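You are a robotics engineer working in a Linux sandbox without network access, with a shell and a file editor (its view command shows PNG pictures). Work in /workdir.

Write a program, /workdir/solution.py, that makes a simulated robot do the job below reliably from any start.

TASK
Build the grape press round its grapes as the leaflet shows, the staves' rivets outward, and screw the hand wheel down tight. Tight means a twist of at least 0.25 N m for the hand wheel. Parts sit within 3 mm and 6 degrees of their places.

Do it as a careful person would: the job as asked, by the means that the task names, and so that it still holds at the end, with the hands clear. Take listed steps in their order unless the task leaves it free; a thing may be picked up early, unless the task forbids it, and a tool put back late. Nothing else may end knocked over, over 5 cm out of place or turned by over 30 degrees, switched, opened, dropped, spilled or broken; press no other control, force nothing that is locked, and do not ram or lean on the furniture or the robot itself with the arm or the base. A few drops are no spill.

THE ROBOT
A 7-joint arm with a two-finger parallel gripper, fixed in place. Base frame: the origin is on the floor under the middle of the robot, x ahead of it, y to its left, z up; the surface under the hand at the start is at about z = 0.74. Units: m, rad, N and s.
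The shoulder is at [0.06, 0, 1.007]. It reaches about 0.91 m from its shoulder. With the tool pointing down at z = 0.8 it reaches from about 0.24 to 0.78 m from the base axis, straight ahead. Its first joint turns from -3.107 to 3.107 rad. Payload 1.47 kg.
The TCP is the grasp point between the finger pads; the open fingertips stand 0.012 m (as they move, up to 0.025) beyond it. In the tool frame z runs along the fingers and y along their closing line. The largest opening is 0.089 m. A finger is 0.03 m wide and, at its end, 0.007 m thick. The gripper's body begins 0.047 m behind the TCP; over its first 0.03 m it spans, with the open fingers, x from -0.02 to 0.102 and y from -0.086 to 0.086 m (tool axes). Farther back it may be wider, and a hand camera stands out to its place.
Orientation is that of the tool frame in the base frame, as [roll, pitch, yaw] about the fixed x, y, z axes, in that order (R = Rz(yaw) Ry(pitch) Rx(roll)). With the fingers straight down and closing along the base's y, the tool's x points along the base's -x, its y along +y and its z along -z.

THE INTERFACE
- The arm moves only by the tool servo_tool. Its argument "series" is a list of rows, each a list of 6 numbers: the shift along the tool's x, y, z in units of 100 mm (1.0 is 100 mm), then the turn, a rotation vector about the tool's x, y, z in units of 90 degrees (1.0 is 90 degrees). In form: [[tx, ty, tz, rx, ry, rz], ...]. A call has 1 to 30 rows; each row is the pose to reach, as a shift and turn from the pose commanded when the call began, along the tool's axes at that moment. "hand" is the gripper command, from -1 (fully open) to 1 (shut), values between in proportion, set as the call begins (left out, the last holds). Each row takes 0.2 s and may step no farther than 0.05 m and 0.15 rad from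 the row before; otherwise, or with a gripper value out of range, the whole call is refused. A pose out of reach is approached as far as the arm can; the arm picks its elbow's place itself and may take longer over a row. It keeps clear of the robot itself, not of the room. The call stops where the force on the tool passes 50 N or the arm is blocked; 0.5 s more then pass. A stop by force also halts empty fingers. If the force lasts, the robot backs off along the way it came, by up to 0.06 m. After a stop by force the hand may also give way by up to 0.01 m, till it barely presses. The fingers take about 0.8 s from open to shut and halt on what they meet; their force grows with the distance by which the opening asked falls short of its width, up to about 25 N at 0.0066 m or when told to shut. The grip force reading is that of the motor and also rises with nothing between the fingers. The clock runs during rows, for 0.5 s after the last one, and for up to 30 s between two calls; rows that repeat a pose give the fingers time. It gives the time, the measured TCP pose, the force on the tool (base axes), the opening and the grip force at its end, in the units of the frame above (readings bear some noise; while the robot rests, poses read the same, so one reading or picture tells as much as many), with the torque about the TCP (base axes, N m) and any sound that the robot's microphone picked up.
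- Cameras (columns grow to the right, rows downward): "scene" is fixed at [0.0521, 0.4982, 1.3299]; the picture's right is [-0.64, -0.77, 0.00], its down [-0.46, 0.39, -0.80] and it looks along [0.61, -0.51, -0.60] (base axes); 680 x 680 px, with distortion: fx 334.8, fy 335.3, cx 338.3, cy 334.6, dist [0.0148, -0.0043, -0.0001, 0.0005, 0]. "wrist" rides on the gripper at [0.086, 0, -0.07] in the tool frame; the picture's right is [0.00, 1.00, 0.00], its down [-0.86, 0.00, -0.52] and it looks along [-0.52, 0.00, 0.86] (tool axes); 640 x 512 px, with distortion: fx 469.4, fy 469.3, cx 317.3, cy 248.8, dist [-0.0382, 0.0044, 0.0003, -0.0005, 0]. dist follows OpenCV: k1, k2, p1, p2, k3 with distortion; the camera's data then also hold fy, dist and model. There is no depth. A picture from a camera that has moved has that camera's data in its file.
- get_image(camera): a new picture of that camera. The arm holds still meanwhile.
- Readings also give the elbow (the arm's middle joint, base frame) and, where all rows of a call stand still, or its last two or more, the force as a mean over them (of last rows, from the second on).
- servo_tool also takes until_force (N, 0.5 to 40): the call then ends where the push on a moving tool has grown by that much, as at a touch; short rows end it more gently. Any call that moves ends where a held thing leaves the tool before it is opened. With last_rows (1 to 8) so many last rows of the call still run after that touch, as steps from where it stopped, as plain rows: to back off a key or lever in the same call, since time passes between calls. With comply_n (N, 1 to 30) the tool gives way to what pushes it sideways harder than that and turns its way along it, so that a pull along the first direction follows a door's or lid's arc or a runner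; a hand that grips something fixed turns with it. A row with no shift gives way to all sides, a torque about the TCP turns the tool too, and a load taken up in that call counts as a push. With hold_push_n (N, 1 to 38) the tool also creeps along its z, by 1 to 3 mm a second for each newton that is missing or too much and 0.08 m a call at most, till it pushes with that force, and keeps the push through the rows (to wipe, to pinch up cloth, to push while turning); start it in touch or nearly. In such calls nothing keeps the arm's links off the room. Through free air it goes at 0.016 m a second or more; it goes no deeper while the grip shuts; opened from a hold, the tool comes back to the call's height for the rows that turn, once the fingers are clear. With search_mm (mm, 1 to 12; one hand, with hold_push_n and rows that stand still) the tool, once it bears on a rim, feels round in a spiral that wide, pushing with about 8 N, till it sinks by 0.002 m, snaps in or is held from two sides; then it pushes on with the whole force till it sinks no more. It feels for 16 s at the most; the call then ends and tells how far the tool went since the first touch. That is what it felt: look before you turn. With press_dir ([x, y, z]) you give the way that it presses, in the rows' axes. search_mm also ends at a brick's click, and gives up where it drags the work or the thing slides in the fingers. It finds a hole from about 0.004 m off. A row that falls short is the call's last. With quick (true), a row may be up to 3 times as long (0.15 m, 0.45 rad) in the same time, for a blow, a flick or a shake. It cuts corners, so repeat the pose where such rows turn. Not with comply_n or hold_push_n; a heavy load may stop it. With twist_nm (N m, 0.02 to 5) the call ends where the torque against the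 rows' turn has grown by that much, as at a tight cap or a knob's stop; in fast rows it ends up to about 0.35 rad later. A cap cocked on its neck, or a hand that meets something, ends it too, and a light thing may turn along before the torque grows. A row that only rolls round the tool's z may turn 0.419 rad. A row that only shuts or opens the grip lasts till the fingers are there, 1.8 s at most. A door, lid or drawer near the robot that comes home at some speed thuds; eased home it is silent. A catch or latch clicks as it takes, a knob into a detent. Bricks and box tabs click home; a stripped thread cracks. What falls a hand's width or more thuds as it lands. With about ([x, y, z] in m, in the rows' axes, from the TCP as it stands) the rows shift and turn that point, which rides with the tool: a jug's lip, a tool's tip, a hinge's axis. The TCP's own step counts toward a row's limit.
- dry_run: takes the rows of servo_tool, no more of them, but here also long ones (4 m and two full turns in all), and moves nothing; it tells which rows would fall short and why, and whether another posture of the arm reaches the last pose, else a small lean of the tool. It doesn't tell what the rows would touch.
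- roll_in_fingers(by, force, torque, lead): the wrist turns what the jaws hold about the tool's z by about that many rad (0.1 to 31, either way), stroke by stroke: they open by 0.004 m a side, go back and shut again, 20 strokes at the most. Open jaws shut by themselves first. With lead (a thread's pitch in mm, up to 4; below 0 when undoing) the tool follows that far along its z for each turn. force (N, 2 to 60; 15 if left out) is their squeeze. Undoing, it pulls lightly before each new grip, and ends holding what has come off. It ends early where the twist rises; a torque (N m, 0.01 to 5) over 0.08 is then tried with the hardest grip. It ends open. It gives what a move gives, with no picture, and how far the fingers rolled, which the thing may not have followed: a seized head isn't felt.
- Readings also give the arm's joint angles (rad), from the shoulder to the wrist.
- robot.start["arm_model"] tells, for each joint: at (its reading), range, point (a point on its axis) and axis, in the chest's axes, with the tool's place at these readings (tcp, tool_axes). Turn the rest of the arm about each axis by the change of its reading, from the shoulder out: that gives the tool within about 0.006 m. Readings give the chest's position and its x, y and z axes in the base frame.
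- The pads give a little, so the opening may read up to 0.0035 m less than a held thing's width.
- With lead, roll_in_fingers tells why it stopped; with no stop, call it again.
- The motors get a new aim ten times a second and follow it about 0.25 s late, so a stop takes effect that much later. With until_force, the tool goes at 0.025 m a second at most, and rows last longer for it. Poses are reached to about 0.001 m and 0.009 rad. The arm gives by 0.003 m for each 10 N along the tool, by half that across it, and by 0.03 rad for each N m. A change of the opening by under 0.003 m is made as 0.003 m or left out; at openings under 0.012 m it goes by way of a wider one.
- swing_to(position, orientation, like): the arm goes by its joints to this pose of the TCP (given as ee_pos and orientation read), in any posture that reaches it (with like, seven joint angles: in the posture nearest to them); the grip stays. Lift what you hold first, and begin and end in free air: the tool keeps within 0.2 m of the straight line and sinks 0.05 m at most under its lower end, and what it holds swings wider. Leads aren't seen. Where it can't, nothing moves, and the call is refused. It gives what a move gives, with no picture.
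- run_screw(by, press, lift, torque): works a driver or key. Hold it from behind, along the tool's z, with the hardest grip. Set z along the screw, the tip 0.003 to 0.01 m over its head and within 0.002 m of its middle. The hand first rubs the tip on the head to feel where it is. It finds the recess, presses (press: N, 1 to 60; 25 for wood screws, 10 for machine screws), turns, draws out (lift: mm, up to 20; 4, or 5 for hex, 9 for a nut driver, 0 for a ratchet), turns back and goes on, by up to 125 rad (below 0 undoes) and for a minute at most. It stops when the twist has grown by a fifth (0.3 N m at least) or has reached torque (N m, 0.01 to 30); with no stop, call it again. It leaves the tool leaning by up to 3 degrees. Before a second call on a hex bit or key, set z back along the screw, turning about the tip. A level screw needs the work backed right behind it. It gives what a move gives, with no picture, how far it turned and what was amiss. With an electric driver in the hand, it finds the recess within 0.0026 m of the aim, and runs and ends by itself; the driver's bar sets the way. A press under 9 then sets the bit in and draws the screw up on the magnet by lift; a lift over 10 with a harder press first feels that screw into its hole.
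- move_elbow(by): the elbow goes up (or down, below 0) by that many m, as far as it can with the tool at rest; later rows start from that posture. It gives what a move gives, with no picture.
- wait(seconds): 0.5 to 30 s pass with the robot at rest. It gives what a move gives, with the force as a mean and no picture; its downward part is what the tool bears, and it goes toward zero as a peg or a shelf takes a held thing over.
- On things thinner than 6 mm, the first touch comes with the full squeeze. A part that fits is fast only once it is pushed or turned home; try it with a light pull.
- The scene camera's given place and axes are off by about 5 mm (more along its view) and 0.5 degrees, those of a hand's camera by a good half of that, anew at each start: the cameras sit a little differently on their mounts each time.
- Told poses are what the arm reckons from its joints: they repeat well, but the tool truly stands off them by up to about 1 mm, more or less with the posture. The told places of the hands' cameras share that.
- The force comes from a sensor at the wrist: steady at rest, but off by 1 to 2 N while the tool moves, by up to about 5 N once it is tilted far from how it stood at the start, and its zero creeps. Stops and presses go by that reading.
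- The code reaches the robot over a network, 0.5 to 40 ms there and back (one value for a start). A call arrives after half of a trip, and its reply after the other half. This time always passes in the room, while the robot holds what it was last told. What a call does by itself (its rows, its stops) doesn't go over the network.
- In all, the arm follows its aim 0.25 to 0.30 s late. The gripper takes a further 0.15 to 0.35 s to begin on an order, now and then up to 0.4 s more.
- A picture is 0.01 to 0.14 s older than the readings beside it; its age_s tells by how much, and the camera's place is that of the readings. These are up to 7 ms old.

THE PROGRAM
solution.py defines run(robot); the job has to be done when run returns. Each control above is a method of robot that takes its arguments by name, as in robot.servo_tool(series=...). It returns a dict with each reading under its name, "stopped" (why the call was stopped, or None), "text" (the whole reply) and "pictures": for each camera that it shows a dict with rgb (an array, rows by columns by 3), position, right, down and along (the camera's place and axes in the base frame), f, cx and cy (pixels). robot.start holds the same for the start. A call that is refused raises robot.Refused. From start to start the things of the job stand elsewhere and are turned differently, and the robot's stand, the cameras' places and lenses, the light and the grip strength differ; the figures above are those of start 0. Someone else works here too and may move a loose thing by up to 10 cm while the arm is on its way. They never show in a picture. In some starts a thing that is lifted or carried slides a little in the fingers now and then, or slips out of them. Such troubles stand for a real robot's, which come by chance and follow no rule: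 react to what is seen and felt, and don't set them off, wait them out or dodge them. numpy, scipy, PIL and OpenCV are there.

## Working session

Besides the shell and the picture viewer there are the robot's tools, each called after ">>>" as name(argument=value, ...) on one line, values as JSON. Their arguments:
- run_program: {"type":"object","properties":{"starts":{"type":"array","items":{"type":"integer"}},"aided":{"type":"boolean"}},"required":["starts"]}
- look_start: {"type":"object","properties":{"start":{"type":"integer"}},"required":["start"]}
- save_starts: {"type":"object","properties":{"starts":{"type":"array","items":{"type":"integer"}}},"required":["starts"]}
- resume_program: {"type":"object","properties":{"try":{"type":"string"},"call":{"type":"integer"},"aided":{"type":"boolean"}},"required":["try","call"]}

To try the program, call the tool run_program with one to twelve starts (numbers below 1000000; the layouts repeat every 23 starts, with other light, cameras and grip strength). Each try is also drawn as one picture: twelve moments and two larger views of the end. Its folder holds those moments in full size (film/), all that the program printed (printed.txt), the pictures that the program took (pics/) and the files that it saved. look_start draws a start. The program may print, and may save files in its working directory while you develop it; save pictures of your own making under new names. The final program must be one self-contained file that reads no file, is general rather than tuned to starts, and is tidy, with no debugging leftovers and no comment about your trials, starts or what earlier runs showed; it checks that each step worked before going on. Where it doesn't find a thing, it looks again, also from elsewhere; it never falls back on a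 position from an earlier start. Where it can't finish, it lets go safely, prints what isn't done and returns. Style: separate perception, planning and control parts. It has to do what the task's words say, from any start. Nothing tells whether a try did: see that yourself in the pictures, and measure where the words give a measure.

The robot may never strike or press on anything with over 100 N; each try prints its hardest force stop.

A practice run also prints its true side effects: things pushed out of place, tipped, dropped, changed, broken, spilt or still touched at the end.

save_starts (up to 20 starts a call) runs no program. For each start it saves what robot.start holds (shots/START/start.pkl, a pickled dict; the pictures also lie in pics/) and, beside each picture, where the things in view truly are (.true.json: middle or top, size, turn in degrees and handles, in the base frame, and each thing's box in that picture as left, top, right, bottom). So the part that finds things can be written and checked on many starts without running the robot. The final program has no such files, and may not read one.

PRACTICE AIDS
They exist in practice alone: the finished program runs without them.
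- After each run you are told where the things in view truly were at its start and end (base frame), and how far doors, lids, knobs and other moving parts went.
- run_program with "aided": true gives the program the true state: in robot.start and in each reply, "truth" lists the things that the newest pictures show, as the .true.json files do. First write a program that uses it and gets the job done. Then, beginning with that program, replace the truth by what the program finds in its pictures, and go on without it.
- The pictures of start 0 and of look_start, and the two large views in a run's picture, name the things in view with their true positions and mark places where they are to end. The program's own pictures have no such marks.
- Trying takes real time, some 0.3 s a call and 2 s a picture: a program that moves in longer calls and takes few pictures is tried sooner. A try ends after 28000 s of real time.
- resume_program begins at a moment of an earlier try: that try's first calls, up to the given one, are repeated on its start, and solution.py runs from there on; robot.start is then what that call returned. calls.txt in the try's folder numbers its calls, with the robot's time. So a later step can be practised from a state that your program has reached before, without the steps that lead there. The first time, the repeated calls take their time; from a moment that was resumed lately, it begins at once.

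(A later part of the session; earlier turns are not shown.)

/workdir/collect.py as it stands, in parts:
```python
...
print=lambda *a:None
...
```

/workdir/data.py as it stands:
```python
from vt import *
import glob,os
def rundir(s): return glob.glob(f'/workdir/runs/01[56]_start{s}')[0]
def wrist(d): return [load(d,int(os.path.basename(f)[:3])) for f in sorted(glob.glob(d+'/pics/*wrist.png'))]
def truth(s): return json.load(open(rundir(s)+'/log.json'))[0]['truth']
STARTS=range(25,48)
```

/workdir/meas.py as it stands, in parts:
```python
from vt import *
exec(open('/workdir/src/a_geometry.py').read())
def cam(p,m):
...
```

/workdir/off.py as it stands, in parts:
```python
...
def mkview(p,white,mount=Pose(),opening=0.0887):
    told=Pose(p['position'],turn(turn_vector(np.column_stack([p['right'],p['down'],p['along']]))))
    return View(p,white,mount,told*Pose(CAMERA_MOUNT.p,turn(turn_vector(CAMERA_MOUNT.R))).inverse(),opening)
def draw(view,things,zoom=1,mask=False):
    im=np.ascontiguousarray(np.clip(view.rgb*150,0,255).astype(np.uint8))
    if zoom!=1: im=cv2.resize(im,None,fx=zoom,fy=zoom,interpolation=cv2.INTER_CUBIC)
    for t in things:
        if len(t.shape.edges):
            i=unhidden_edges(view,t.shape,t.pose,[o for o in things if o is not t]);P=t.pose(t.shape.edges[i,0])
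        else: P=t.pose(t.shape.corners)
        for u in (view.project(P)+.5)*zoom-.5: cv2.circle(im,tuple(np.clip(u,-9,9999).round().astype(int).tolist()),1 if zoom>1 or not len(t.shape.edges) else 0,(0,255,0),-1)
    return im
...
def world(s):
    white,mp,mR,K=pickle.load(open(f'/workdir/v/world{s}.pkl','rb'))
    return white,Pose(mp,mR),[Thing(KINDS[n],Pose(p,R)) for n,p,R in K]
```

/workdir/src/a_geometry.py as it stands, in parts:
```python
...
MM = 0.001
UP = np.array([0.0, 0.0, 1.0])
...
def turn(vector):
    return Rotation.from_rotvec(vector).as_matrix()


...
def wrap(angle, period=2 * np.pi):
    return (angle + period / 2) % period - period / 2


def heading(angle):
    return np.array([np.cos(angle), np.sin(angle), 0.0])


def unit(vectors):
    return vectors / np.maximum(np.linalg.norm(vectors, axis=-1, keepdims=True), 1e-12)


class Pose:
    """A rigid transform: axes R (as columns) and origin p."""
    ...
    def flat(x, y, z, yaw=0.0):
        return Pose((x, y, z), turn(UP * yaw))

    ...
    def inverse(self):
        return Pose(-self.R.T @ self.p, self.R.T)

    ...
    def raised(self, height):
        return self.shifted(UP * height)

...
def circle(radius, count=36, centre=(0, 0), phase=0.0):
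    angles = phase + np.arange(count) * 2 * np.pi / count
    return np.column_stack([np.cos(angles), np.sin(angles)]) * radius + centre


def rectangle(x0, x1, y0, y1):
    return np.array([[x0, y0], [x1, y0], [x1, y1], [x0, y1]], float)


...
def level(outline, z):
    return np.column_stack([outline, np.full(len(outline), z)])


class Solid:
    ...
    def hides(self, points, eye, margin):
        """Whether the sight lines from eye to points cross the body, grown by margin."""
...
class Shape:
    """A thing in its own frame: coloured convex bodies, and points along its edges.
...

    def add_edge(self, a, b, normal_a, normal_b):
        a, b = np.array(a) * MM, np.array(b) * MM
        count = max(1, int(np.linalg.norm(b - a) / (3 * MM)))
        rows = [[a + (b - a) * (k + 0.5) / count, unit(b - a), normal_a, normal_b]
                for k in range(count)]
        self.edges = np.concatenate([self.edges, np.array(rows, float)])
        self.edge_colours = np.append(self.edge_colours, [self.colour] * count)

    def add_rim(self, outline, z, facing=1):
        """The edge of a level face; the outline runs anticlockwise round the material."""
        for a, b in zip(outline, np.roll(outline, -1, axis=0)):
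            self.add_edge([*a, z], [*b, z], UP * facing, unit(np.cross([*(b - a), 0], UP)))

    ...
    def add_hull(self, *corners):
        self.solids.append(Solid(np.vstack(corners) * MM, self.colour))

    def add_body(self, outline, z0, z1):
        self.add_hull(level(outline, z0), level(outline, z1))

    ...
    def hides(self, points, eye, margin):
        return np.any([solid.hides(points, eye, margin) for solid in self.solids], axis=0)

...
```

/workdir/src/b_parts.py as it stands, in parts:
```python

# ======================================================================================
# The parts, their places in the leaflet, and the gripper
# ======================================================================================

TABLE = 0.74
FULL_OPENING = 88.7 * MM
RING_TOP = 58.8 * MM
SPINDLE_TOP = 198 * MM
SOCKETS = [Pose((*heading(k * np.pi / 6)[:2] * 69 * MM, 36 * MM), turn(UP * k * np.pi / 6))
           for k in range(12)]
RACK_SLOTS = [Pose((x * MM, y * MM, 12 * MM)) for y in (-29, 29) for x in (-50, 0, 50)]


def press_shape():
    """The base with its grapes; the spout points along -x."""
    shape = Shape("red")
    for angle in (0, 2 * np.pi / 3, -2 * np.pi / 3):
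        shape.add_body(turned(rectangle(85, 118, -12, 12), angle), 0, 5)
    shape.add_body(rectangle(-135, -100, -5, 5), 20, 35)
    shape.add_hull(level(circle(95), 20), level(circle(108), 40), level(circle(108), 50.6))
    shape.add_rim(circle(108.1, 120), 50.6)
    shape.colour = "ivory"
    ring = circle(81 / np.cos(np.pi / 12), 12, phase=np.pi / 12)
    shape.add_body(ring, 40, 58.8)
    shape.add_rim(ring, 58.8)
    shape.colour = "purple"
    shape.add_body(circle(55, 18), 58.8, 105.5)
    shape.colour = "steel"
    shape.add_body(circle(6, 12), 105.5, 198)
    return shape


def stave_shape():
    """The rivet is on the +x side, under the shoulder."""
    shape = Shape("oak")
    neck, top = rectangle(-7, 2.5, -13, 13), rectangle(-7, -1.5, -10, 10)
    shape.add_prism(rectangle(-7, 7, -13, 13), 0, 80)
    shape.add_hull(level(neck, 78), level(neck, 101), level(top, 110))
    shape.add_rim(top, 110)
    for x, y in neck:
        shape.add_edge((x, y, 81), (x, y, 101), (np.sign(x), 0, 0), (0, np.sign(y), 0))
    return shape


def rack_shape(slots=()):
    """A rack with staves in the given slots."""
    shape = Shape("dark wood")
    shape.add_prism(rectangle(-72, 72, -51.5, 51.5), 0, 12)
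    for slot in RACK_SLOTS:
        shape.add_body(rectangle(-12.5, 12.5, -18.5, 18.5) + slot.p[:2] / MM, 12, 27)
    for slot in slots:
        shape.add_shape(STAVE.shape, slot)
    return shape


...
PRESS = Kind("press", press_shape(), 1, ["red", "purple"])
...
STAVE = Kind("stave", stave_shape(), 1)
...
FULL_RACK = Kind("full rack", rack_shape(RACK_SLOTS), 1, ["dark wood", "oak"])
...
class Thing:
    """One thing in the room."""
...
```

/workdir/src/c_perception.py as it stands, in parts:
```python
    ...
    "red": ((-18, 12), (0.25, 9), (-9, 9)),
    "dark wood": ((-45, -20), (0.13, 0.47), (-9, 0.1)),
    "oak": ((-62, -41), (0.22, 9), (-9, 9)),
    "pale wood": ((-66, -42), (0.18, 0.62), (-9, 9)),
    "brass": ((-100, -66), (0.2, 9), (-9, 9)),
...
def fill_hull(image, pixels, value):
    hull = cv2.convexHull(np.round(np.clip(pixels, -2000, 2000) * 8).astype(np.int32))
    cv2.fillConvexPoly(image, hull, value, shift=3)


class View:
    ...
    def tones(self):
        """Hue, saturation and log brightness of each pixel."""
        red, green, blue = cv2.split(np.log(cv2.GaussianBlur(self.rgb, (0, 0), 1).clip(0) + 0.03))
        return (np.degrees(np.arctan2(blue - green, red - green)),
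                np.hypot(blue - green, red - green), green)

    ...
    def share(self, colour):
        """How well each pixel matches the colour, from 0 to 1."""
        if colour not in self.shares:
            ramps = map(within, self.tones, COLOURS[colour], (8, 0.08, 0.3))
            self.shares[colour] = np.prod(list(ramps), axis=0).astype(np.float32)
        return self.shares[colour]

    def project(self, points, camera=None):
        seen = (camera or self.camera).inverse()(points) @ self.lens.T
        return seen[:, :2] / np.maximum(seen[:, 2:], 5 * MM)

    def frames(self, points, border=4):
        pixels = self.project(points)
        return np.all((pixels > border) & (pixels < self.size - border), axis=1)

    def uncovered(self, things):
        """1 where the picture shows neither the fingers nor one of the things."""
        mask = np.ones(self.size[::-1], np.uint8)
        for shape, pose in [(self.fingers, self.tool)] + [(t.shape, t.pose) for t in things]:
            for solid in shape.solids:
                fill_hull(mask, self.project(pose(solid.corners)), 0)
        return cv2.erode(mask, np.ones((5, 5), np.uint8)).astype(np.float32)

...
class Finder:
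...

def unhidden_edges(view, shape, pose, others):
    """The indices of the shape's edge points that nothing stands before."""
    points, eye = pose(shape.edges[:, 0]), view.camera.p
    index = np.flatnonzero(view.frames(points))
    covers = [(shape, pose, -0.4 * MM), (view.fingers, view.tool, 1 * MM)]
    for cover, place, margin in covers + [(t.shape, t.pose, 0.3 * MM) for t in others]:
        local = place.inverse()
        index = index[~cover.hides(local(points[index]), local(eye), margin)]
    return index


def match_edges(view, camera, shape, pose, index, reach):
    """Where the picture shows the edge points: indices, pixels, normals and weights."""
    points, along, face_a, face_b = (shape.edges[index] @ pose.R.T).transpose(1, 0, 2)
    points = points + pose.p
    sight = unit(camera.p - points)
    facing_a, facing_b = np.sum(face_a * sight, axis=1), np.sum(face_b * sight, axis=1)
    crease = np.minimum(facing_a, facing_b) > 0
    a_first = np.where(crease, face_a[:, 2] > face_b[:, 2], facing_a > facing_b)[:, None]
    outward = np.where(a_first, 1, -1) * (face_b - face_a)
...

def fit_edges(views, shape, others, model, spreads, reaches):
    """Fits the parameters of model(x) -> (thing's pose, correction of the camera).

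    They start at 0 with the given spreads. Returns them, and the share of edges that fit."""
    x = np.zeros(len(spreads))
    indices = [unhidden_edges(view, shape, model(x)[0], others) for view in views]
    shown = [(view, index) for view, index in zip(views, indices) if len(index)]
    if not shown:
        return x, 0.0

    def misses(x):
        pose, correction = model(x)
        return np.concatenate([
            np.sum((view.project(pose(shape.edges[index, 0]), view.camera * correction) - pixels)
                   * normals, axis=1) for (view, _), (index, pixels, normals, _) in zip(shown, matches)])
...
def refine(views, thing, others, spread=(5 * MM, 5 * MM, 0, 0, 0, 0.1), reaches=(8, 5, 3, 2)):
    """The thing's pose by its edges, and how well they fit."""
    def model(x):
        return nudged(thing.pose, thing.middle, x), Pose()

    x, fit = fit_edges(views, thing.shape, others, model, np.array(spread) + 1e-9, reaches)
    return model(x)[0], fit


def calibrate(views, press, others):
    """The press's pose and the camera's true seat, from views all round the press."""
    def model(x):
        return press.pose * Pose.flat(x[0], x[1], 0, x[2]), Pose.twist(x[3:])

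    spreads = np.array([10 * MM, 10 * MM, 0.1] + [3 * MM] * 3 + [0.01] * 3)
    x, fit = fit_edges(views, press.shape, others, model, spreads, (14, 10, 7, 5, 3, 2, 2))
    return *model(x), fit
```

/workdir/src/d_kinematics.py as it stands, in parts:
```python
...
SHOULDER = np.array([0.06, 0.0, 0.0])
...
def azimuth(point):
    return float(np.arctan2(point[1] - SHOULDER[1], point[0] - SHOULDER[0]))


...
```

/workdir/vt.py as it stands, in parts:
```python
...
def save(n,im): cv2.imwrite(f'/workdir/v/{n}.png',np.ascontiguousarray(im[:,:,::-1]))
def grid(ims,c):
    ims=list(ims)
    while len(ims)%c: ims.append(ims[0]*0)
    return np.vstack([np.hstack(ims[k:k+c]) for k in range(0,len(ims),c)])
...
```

View /workdir/v/a.png

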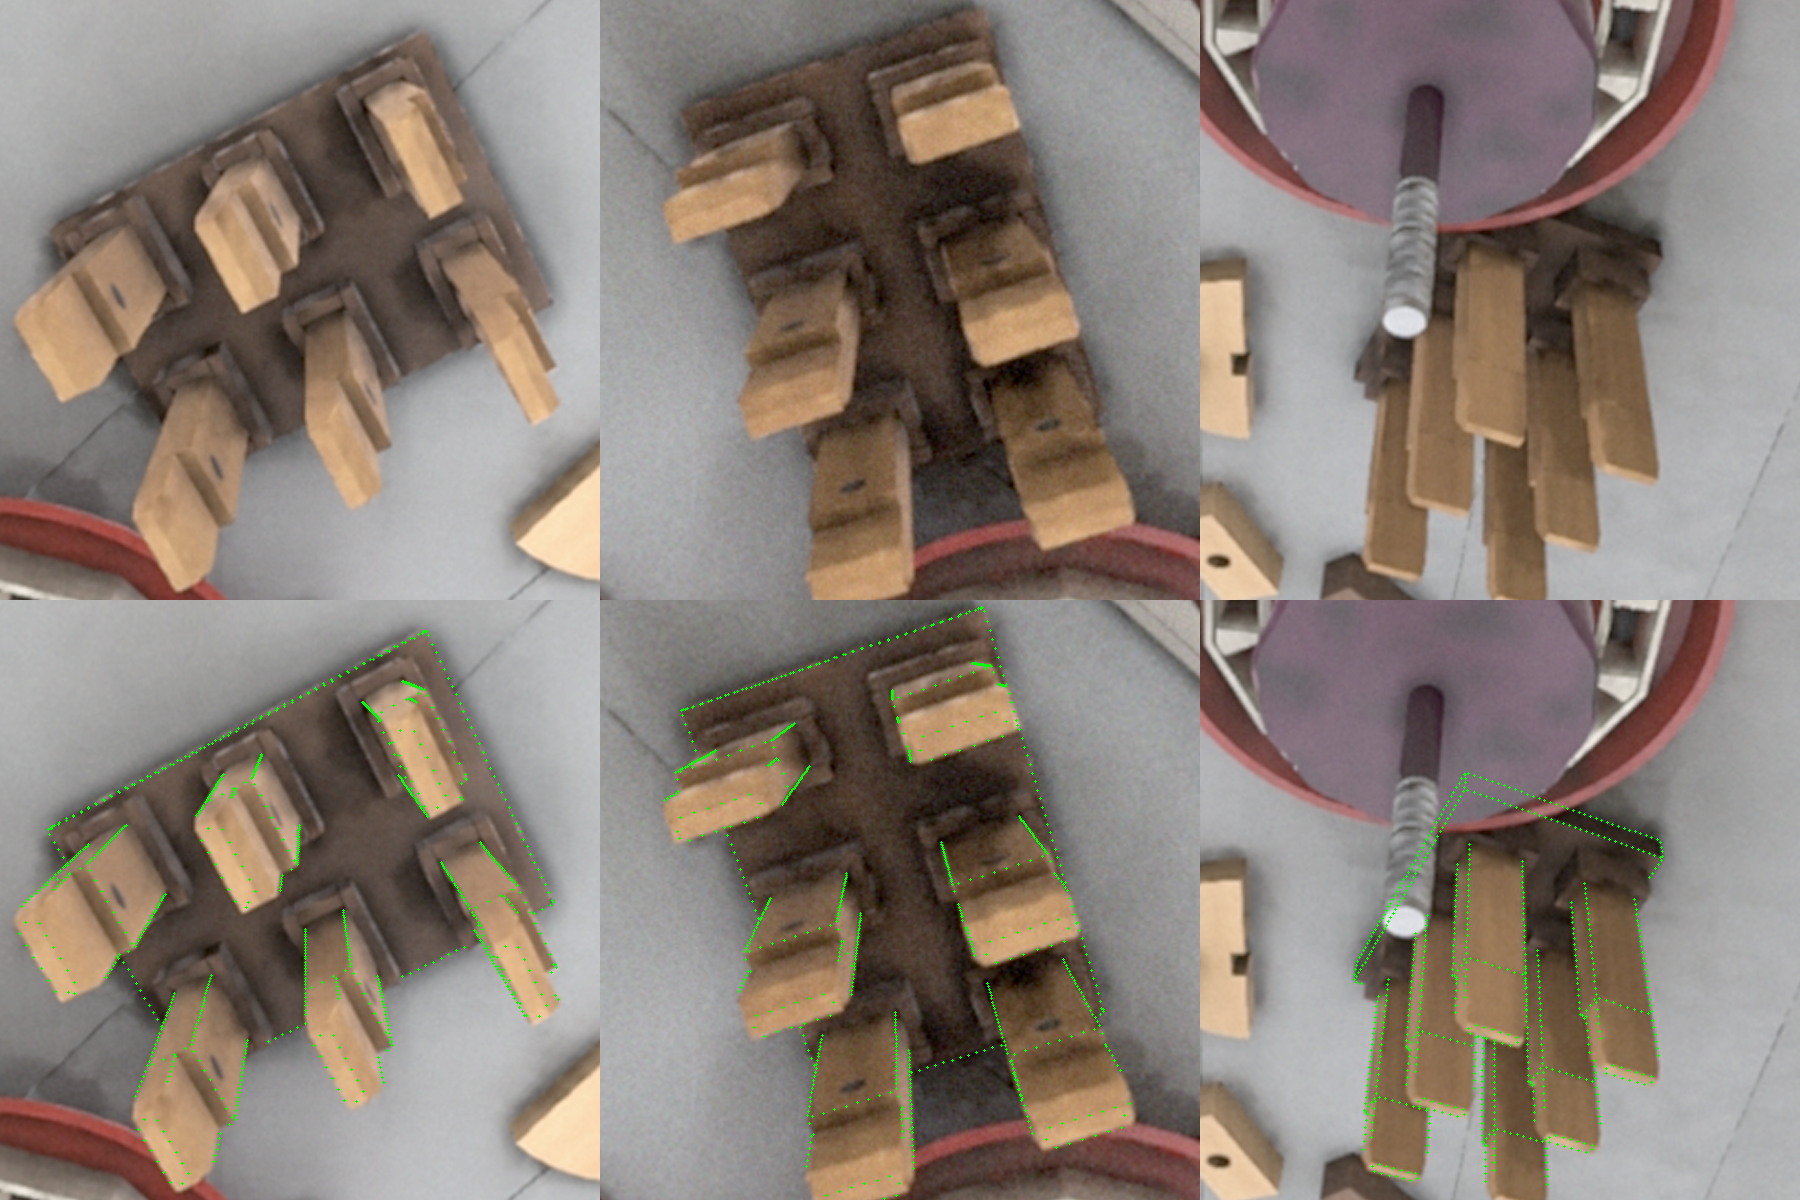

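```bash
cd /workdir; python3 - <<'E'
s=open('src/b_parts.py').read()
i=s.index('def stave_shape');j=s.index('def rack_shape')
s=s[:i]+'''def stave_shape():
    """The rivet is on the +x side, under the shoulder."""
    shape = Shape("oak")
    body, neck = rectangle(-7, 7, -13, 13), rectangle(-7, 2.5, -13, 13)
    top = rectangle(-7, -1.5, -10, 10)
    shape.add_body(body, 0, 80)
    shape.add_hull(level(neck, 78), level(neck, 101), level(top, 110))
    shape.add_rim(body, 0, facing=-1)
    shape.add_rim(top, 110)
    for side in (-1, 1):
        for x, z0, z1 in ((-7, 0, 101), (7, 0, 80), (2.5, 81, 101)):
            shape.add_edge((x, 13 * side, z0), (x, 13 * side, z1), (np.sign(x), 0, 0), (0, side, 0))
        shape.add_edge((3, 13 * side, 80), (7, 13 * side, 80), UP, (0, side, 0), spacing=1)
    return shape


'''+s[j:]
s=s.replace('rectangle(-72, 72, -51.5, 51.5)','rectangle(-71, 71, -51, 51)')
open('src/b_parts.py','w').write(s)
s=open('src/a_geometry.py').read()
s=s.replace('''    def add_edge(self, a, b, normal_a, normal_b):
        a, b = np.array(a) * MM, np.array(b) * MM
        count = max(1, int(np.linalg.norm(b - a) / (3 * MM)))''','''    def add_edge(self, a, b, normal_a, normal_b, spacing=3):
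        a, b = np.array(a) * MM, np.array(b) * MM
        count = max(1, int(np.linalg.norm(b - a) / (spacing * MM)))''')
open('src/a_geometry.py','w').write(s)
s=open('src/c_perception.py').read()
i=s.index('def unhidden_edges');j=s.index('def match_edges')
s=s[:i]+s[j:]
s=s.replace('''    def uncovered(self, things):''','''    def shows(self, points, things):
        """Which points lie in the picture, with neither a finger nor a thing before them."""
        shown = self.frames(points)
        for shape, pose, margin in [(self.fingers, self.tool, 1 * MM)] + [
                (thing.shape, thing.pose, -0.4 * MM) for thing in things]:
            local = pose.inverse()
            shown[shown] = ~shape.hides(local(points[shown]), local(self.camera.p), margin)
        return shown

    def sample(self, image, points):
        return cv2.remap(image, np.float32(self.project(points)[None]), None, cv2.INTER_LINEAR)[0]

    def uncovered(self, things):''')
s=s.replace('''def fit_edges(views, shape, others, model, spreads, reaches):''','''def fit_edges(views, kind, others, model, spreads, reaches):''')
s=s.replace('''    x = np.zeros(len(spreads))
    indices = [unhidden_edges(view, shape, model(x)[0], others) for view in views]
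''','''    shape, x = kind.shape, np.zeros(len(spreads))
    first = Thing(kind, model(x)[0])
    indices = [np.flatnonzero(view.shows(first.pose(shape.edges[:, 0]), others + [first]))
               for view in views]
''').replace('fit_edges(views, thing.shape,','fit_edges(views, thing.kind,').replace('fit_edges(views, press.shape,','fit_edges(views, press.kind,')
s+='''

# ======================================================================================
# Perception: small marks that tell which way round a thing stands
# ======================================================================================

def spout_and_feet_seen(views, pose):
    """How red it is where a press at this pose has its spout and its feet."""
    marks = [[(-r * MM, 0, 30 * MM) for r in (120, 124, 128)]]
    marks += [heading(k * 2 * np.pi / 3) * np.array([[106], [110], [114]]) * MM + UP * 5 * MM
              for k in range(3)]
    total = 0.0
    for points in map(pose, marks):
        reds = np.concatenate([view.sample(view.share("red"), points)
                               [view.shows(points, [Thing(PRESS, pose.raised(-2 * MM))])]
                               for view in views])
        total += reds.sum() / (len(reds) + 1)
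    return total


def rivets_seen(views, staves, others):
    """How much greyer than the wood beside them the places of the staves' rivets are."""
    total = weight = 0.0
    for view in views:
        for stave in staves:
            points = stave.pose(np.array([(7, 0, 69), (7, -8, 69), (7, 8, 69)]) * MM)
            facing = unit(view.camera.p - points[0]) @ stave.pose.R[:, 0]
            if facing > 0.2 and view.shows(points, others + staves).all():
                rivet, *wood = view.sample(view.tones[1], points)
                total += facing * (min(wood) - rivet)
                weight += facing
    return total / (weight + 0.2)
'''
open('src/c_perception.py','w').write(s)
s=open('off.py').read()
s=s.replace("i=unhidden_edges(view,t.shape,t.pose,[o for o in things if o is not t]);P=t.pose(t.shape.edges[i,0])","P=t.pose(t.shape.edges[:,0]);P=P[view.shows(P,things)]")
open('off.py','w').write(s)
E
cat > t2.py <<'E'
from off import *
import sys
cv2.setNumThreads(1)
for s in map(int,sys.argv[1:]):
    white,mount,known=world(s);P=wrist(rundir(s))[1:];press=known[0];T=truth(s)
    st=np.array([t['centre'][:2]+[t['yaw']] for t in T if 'stave' in t['name']])
    V=[mkview(p,white) for p in P];press.pose,m,fit=calibrate(V,press,known[1:]);W=[mkview(p,white,m) for p in P]
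    sc=[spout_and_feet_seen(W[9:15],press.pose*Pose.flat(0,0,0,k*np.pi/6)) for k in range(12)]
    press.pose=press.pose*Pose.flat(0,0,0,np.argmax(sc)*np.pi/6)
    out=f'{s} yaw {np.degrees(press.pose.yaw):.1f} {np.sort(sc)[::-1][:2].round(1)}'
    for r in known[2:4]:
        g=st[np.linalg.norm(st[:,:2]-r.pose.p[:2],axis=1)<0.08].mean(0);oth=[k for k in known if k is not r]
        res=[refine(W[:15],Thing(FULL_RACK,Pose.flat(*r.pose.p,np.radians(g[2])+f)),oth) for f in (0,np.pi)]
        r.pose=res[0][0]
        out+=' '+'/'.join(f'{rivets_seen(W[:15],[Thing(STAVE,q[0]*sl) for sl in RACK_SLOTS],oth)*100:.0f}' for q in res)+f' f{res[0][1]:.2f}'
    out+=' | '
    for k in known[2:]:
        if k.kind is FULL_RACK: r=max(np.linalg.norm(((k.pose*sl).p-SHOULDER)[:2]) for sl in RACK_SLOTS)
        else: r=np.linalg.norm((k.middle-SHOULDER)[:2])
        if r>0.69 or r<0.3: out+=f' {k.kind.name[:4]} {r:.3f}@{np.degrees(wrap(k.pose.yaw-azimuth(k.middle))):.0f}'
    print(out,flush=True)
    pickle.dump((white,m.p,m.R,[(k.kind.name,k.pose.p,k.pose.R) for k in known]),open(f'v/world{s}.pkl','wb'))
E
export OMP_NUM_THREADS=1 OPENBLAS_NUM_THREADS=1; (python3 t2.py $(seq 25 36) > v/o1.txt 2>&1 &  python3 t2.py $(seq 37 47) > v/o2.txt 2>&1; wait); cat v/o1.txt v/o2.txt | sed 's/  */ /g;s/\[ /[/g'
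```

```text
25 yaw 0.1 [1. 1.] 18/-1 f0.60 14/-1 f0.65 | cros 0.755@-173 wash 0.300@-11
26 yaw -0.1 [1. 1.] 4/-1 f0.64 10/-0 f0.67 | cros 0.723@-174 hand 0.712@4
27 yaw -120.1 [1.4 1.4] 0/-0 f0.63 16/-1 f0.65 | half 0.295@75 half 0.299@88 hand 0.742@-38
28 yaw 120.1 [1.3 1.3] 0/0 f0.70 15/-0 f0.72 | full 0.751@34 cros 0.833@145 wash 0.691@-42
29 yaw 120.1 [1.3 1.3] 0/-0 f0.60 14/-1 f0.62 | half 0.257@-111
30 yaw 0.0 [1.1 1.1] 9/-1 f0.66 9/-0 f0.64 | dark 0.704@180 hand 0.691@-15 wash 0.710@-32
31 yaw 0.0 [1.1 1.1] 0/-0 f0.61 19/-1 f0.63 | full 0.721@53 wash 0.698@-53
32 yaw -120.0 [1.3 1.3] 12/-2 f0.61 14/-2 f0.58 | full 0.691@-81 cros 0.701@152 dark 0.800@95 hand 0.858@-2 wash 0.701@-36
33 yaw -0.0 [1.1 1.1] 0/-0 f0.69 24/-2 f0.66 | full 0.697@45
34 yaw -119.9 [1. 1.] 4/-2 f0.66 11/-1 f0.66 | full 0.701@-44 full 0.701@75 half 0.820@-100 hand 0.757@-48 wash 0.773@-24
35 yaw 0.1 [1. 1.] 0/-5 f0.52 4/-0 f0.51 | full 0.699@-40
36 yaw 0.0 [1.1 1.1] 14/-0 f0.70 0/-0 f0.68 | dark 0.696@71
37 yaw -0.0 [1. 1.] 9/-0 f0.66 10/-3 f0.69 | hand 0.768@7
38 yaw -120.0 [1.1 1.1] 8/-0 f0.63 9/-2 f0.69 | half 0.261@-18
39 yaw -120.0 [1.3 1.3] 6/1 f0.69 20/-1 f0.66 | dark 0.734@98
40 yaw 120.1 [1.2 1.2] 12/-2 f0.66 16/-1 f0.64 | hoop 0.786@76 cros 0.701@-150 dark 0.746@54
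41 yaw -120.0 [1.2 1.2] 17/-2 f0.64 5/-1 f0.66 | 
42 yaw 0.0 [1.1 1.1] 14/-1 f0.63 9/-0 f0.67 | hand 0.719@-24
43 yaw -120.1 [1.1 1.1] 14/-1 f0.67 11/-1 f0.64 | cros 0.712@97 hand 0.753@-60 wash 0.701@-43
44 yaw 120.2 [1.4 1.4] 11/-1 f0.67 9/-1 f0.65 | full 0.725@76 cros 0.793@122 dark 0.786@113 hand 0.732@-27
45 yaw -0.1 [1.1 1.1] 15/-1 f0.63 7/-0 f0.63 | dark 0.707@-175 hand 0.763@-35 wash 0.750@-14
46 yaw 0.0 [1. 1.] 14/-1 f0.63 2/-0 f0.62 | hand 0.826@-14
47 yaw 120.1 [1.2 1.2] 3/-1 f0.63 7/-1 f0.66 | full 0.720@-55 hand 0.832@-18 wash 0.734@-49
```

```bash
cd /workdir; python3 - <<'E'
s=open('src/c_perception.py').read()
i=s.index('def spout_and_feet_seen');j=s.index('def rivets_seen')
s=s[:i]+'''def spout_and_feet_seen(views, pose):
    """How red it is where a press at this pose has its spout and its feet."""
    foot = level(rectangle(104, 114, -8, 8), 5)
    marks = [foot @ turn(UP * k * 2 * np.pi / 3) for k in range(3)]
    marks.append(np.array([(-120, 0, 30), (-124, 0, 30), (-128, 0, 30)]))
    cover, total = [Thing(PRESS, pose.raised(-6 * MM))], 0.0
    for mark in marks:
        points = pose(mark * MM)
        reds = np.concatenate([view.sample(view.share("red"), points)[view.shows(points, cover)]
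                               for view in views])
        total += reds.sum() / (len(reds) + 1)
    return total


'''+s[j:]
open('src/c_perception.py','w').write(s)
E
python3 - <<'E'
from off import *
for s in STARTS:
    white,m,known=world(s);P=wrist(rundir(s))[1:];press=known[0];W=[mkview(p,white,m) for p in P]
    sc=[spout_and_feet_seen(W[:15],press.pose*Pose.flat(0,0,0,k*np.pi/6)) for k in range(12)]
    press.pose=press.pose*Pose.flat(0,0,0,np.argmax(sc)*np.pi/6)
    print(f'{s} yaw {np.degrees(press.pose.yaw):.1f} {np.sort(sc)[::-1][:2].round(1)}',end='; ')
    pickle.dump((white,m.p,m.R,[(k.kind.name,k.pose.p,k.pose.R) for k in known]),open(f'v/world{s}.pkl','wb'))
# top view plots of all layouts
ims=[]
for s in STARTS:
    im=np.full((280,400,3),255,np.uint8)
    def px(P): return np.c_[200-P[:,1]*300,330-P[:,0]*300]
    for k in world(s)[2]:
        for so in k.shape.solids:
            fill_hull(im,px(k.pose(so.corners)),{'red':(200,30,30),'oak':(220,150,50),'dark wood':(90,60,40),'pale wood':(240,200,120),'brass':(170,170,0),'purple':(120,0,120),None:(190,190,190)}.get(so.colour,(230,230,220)))
    cv2.circle(im,(200,312),210,(0,0,255),1);cv2.putText(im,str(s),(5,20),0,.7,(0,0,0),2);ims.append(im[:,20:380])
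save('a',grid(ims,5))
E
```

```text
25 yaw 0.1 [3.8 2.9]; 26 yaw -0.1 [3.7 2.9]; 27 yaw -0.1 [3.7 2.9]; 28 yaw 0.1 [3.7 2.9]; 29 yaw 0.1 [3.6 2.8]; 30 yaw 0.0 [3.7 2.9]; 31 yaw 0.0 [3.7 2.9]; 32 yaw 0.0 [3.7 2.9]; 33 yaw -0.0 [3.7 3.1]; 34 yaw 0.1 [3.7 2.9]; 35 yaw 0.1 [3.7 3. ]; 36 yaw 0.0 [3.7 2.9]; 37 yaw -0.0 [3.8 2.9]; 38 yaw 0.0 [3.6 2.9]; 39 yaw -0.0 [3.6 2.9]; 40 yaw 0.1 [3.7 2.8]; 41 yaw 0.0 [3.7 2.9]; 42 yaw 0.0 [3.7 2.9]; 43 yaw -0.1 [3.7 2.8]; 44 yaw 0.2 [3.6 2.9]; 45 yaw -0.1 [3.7 2.9]; 46 yaw 0.0 [3.7 2.9]; 47 yaw 0.1 [3.7 2.8]; 
```

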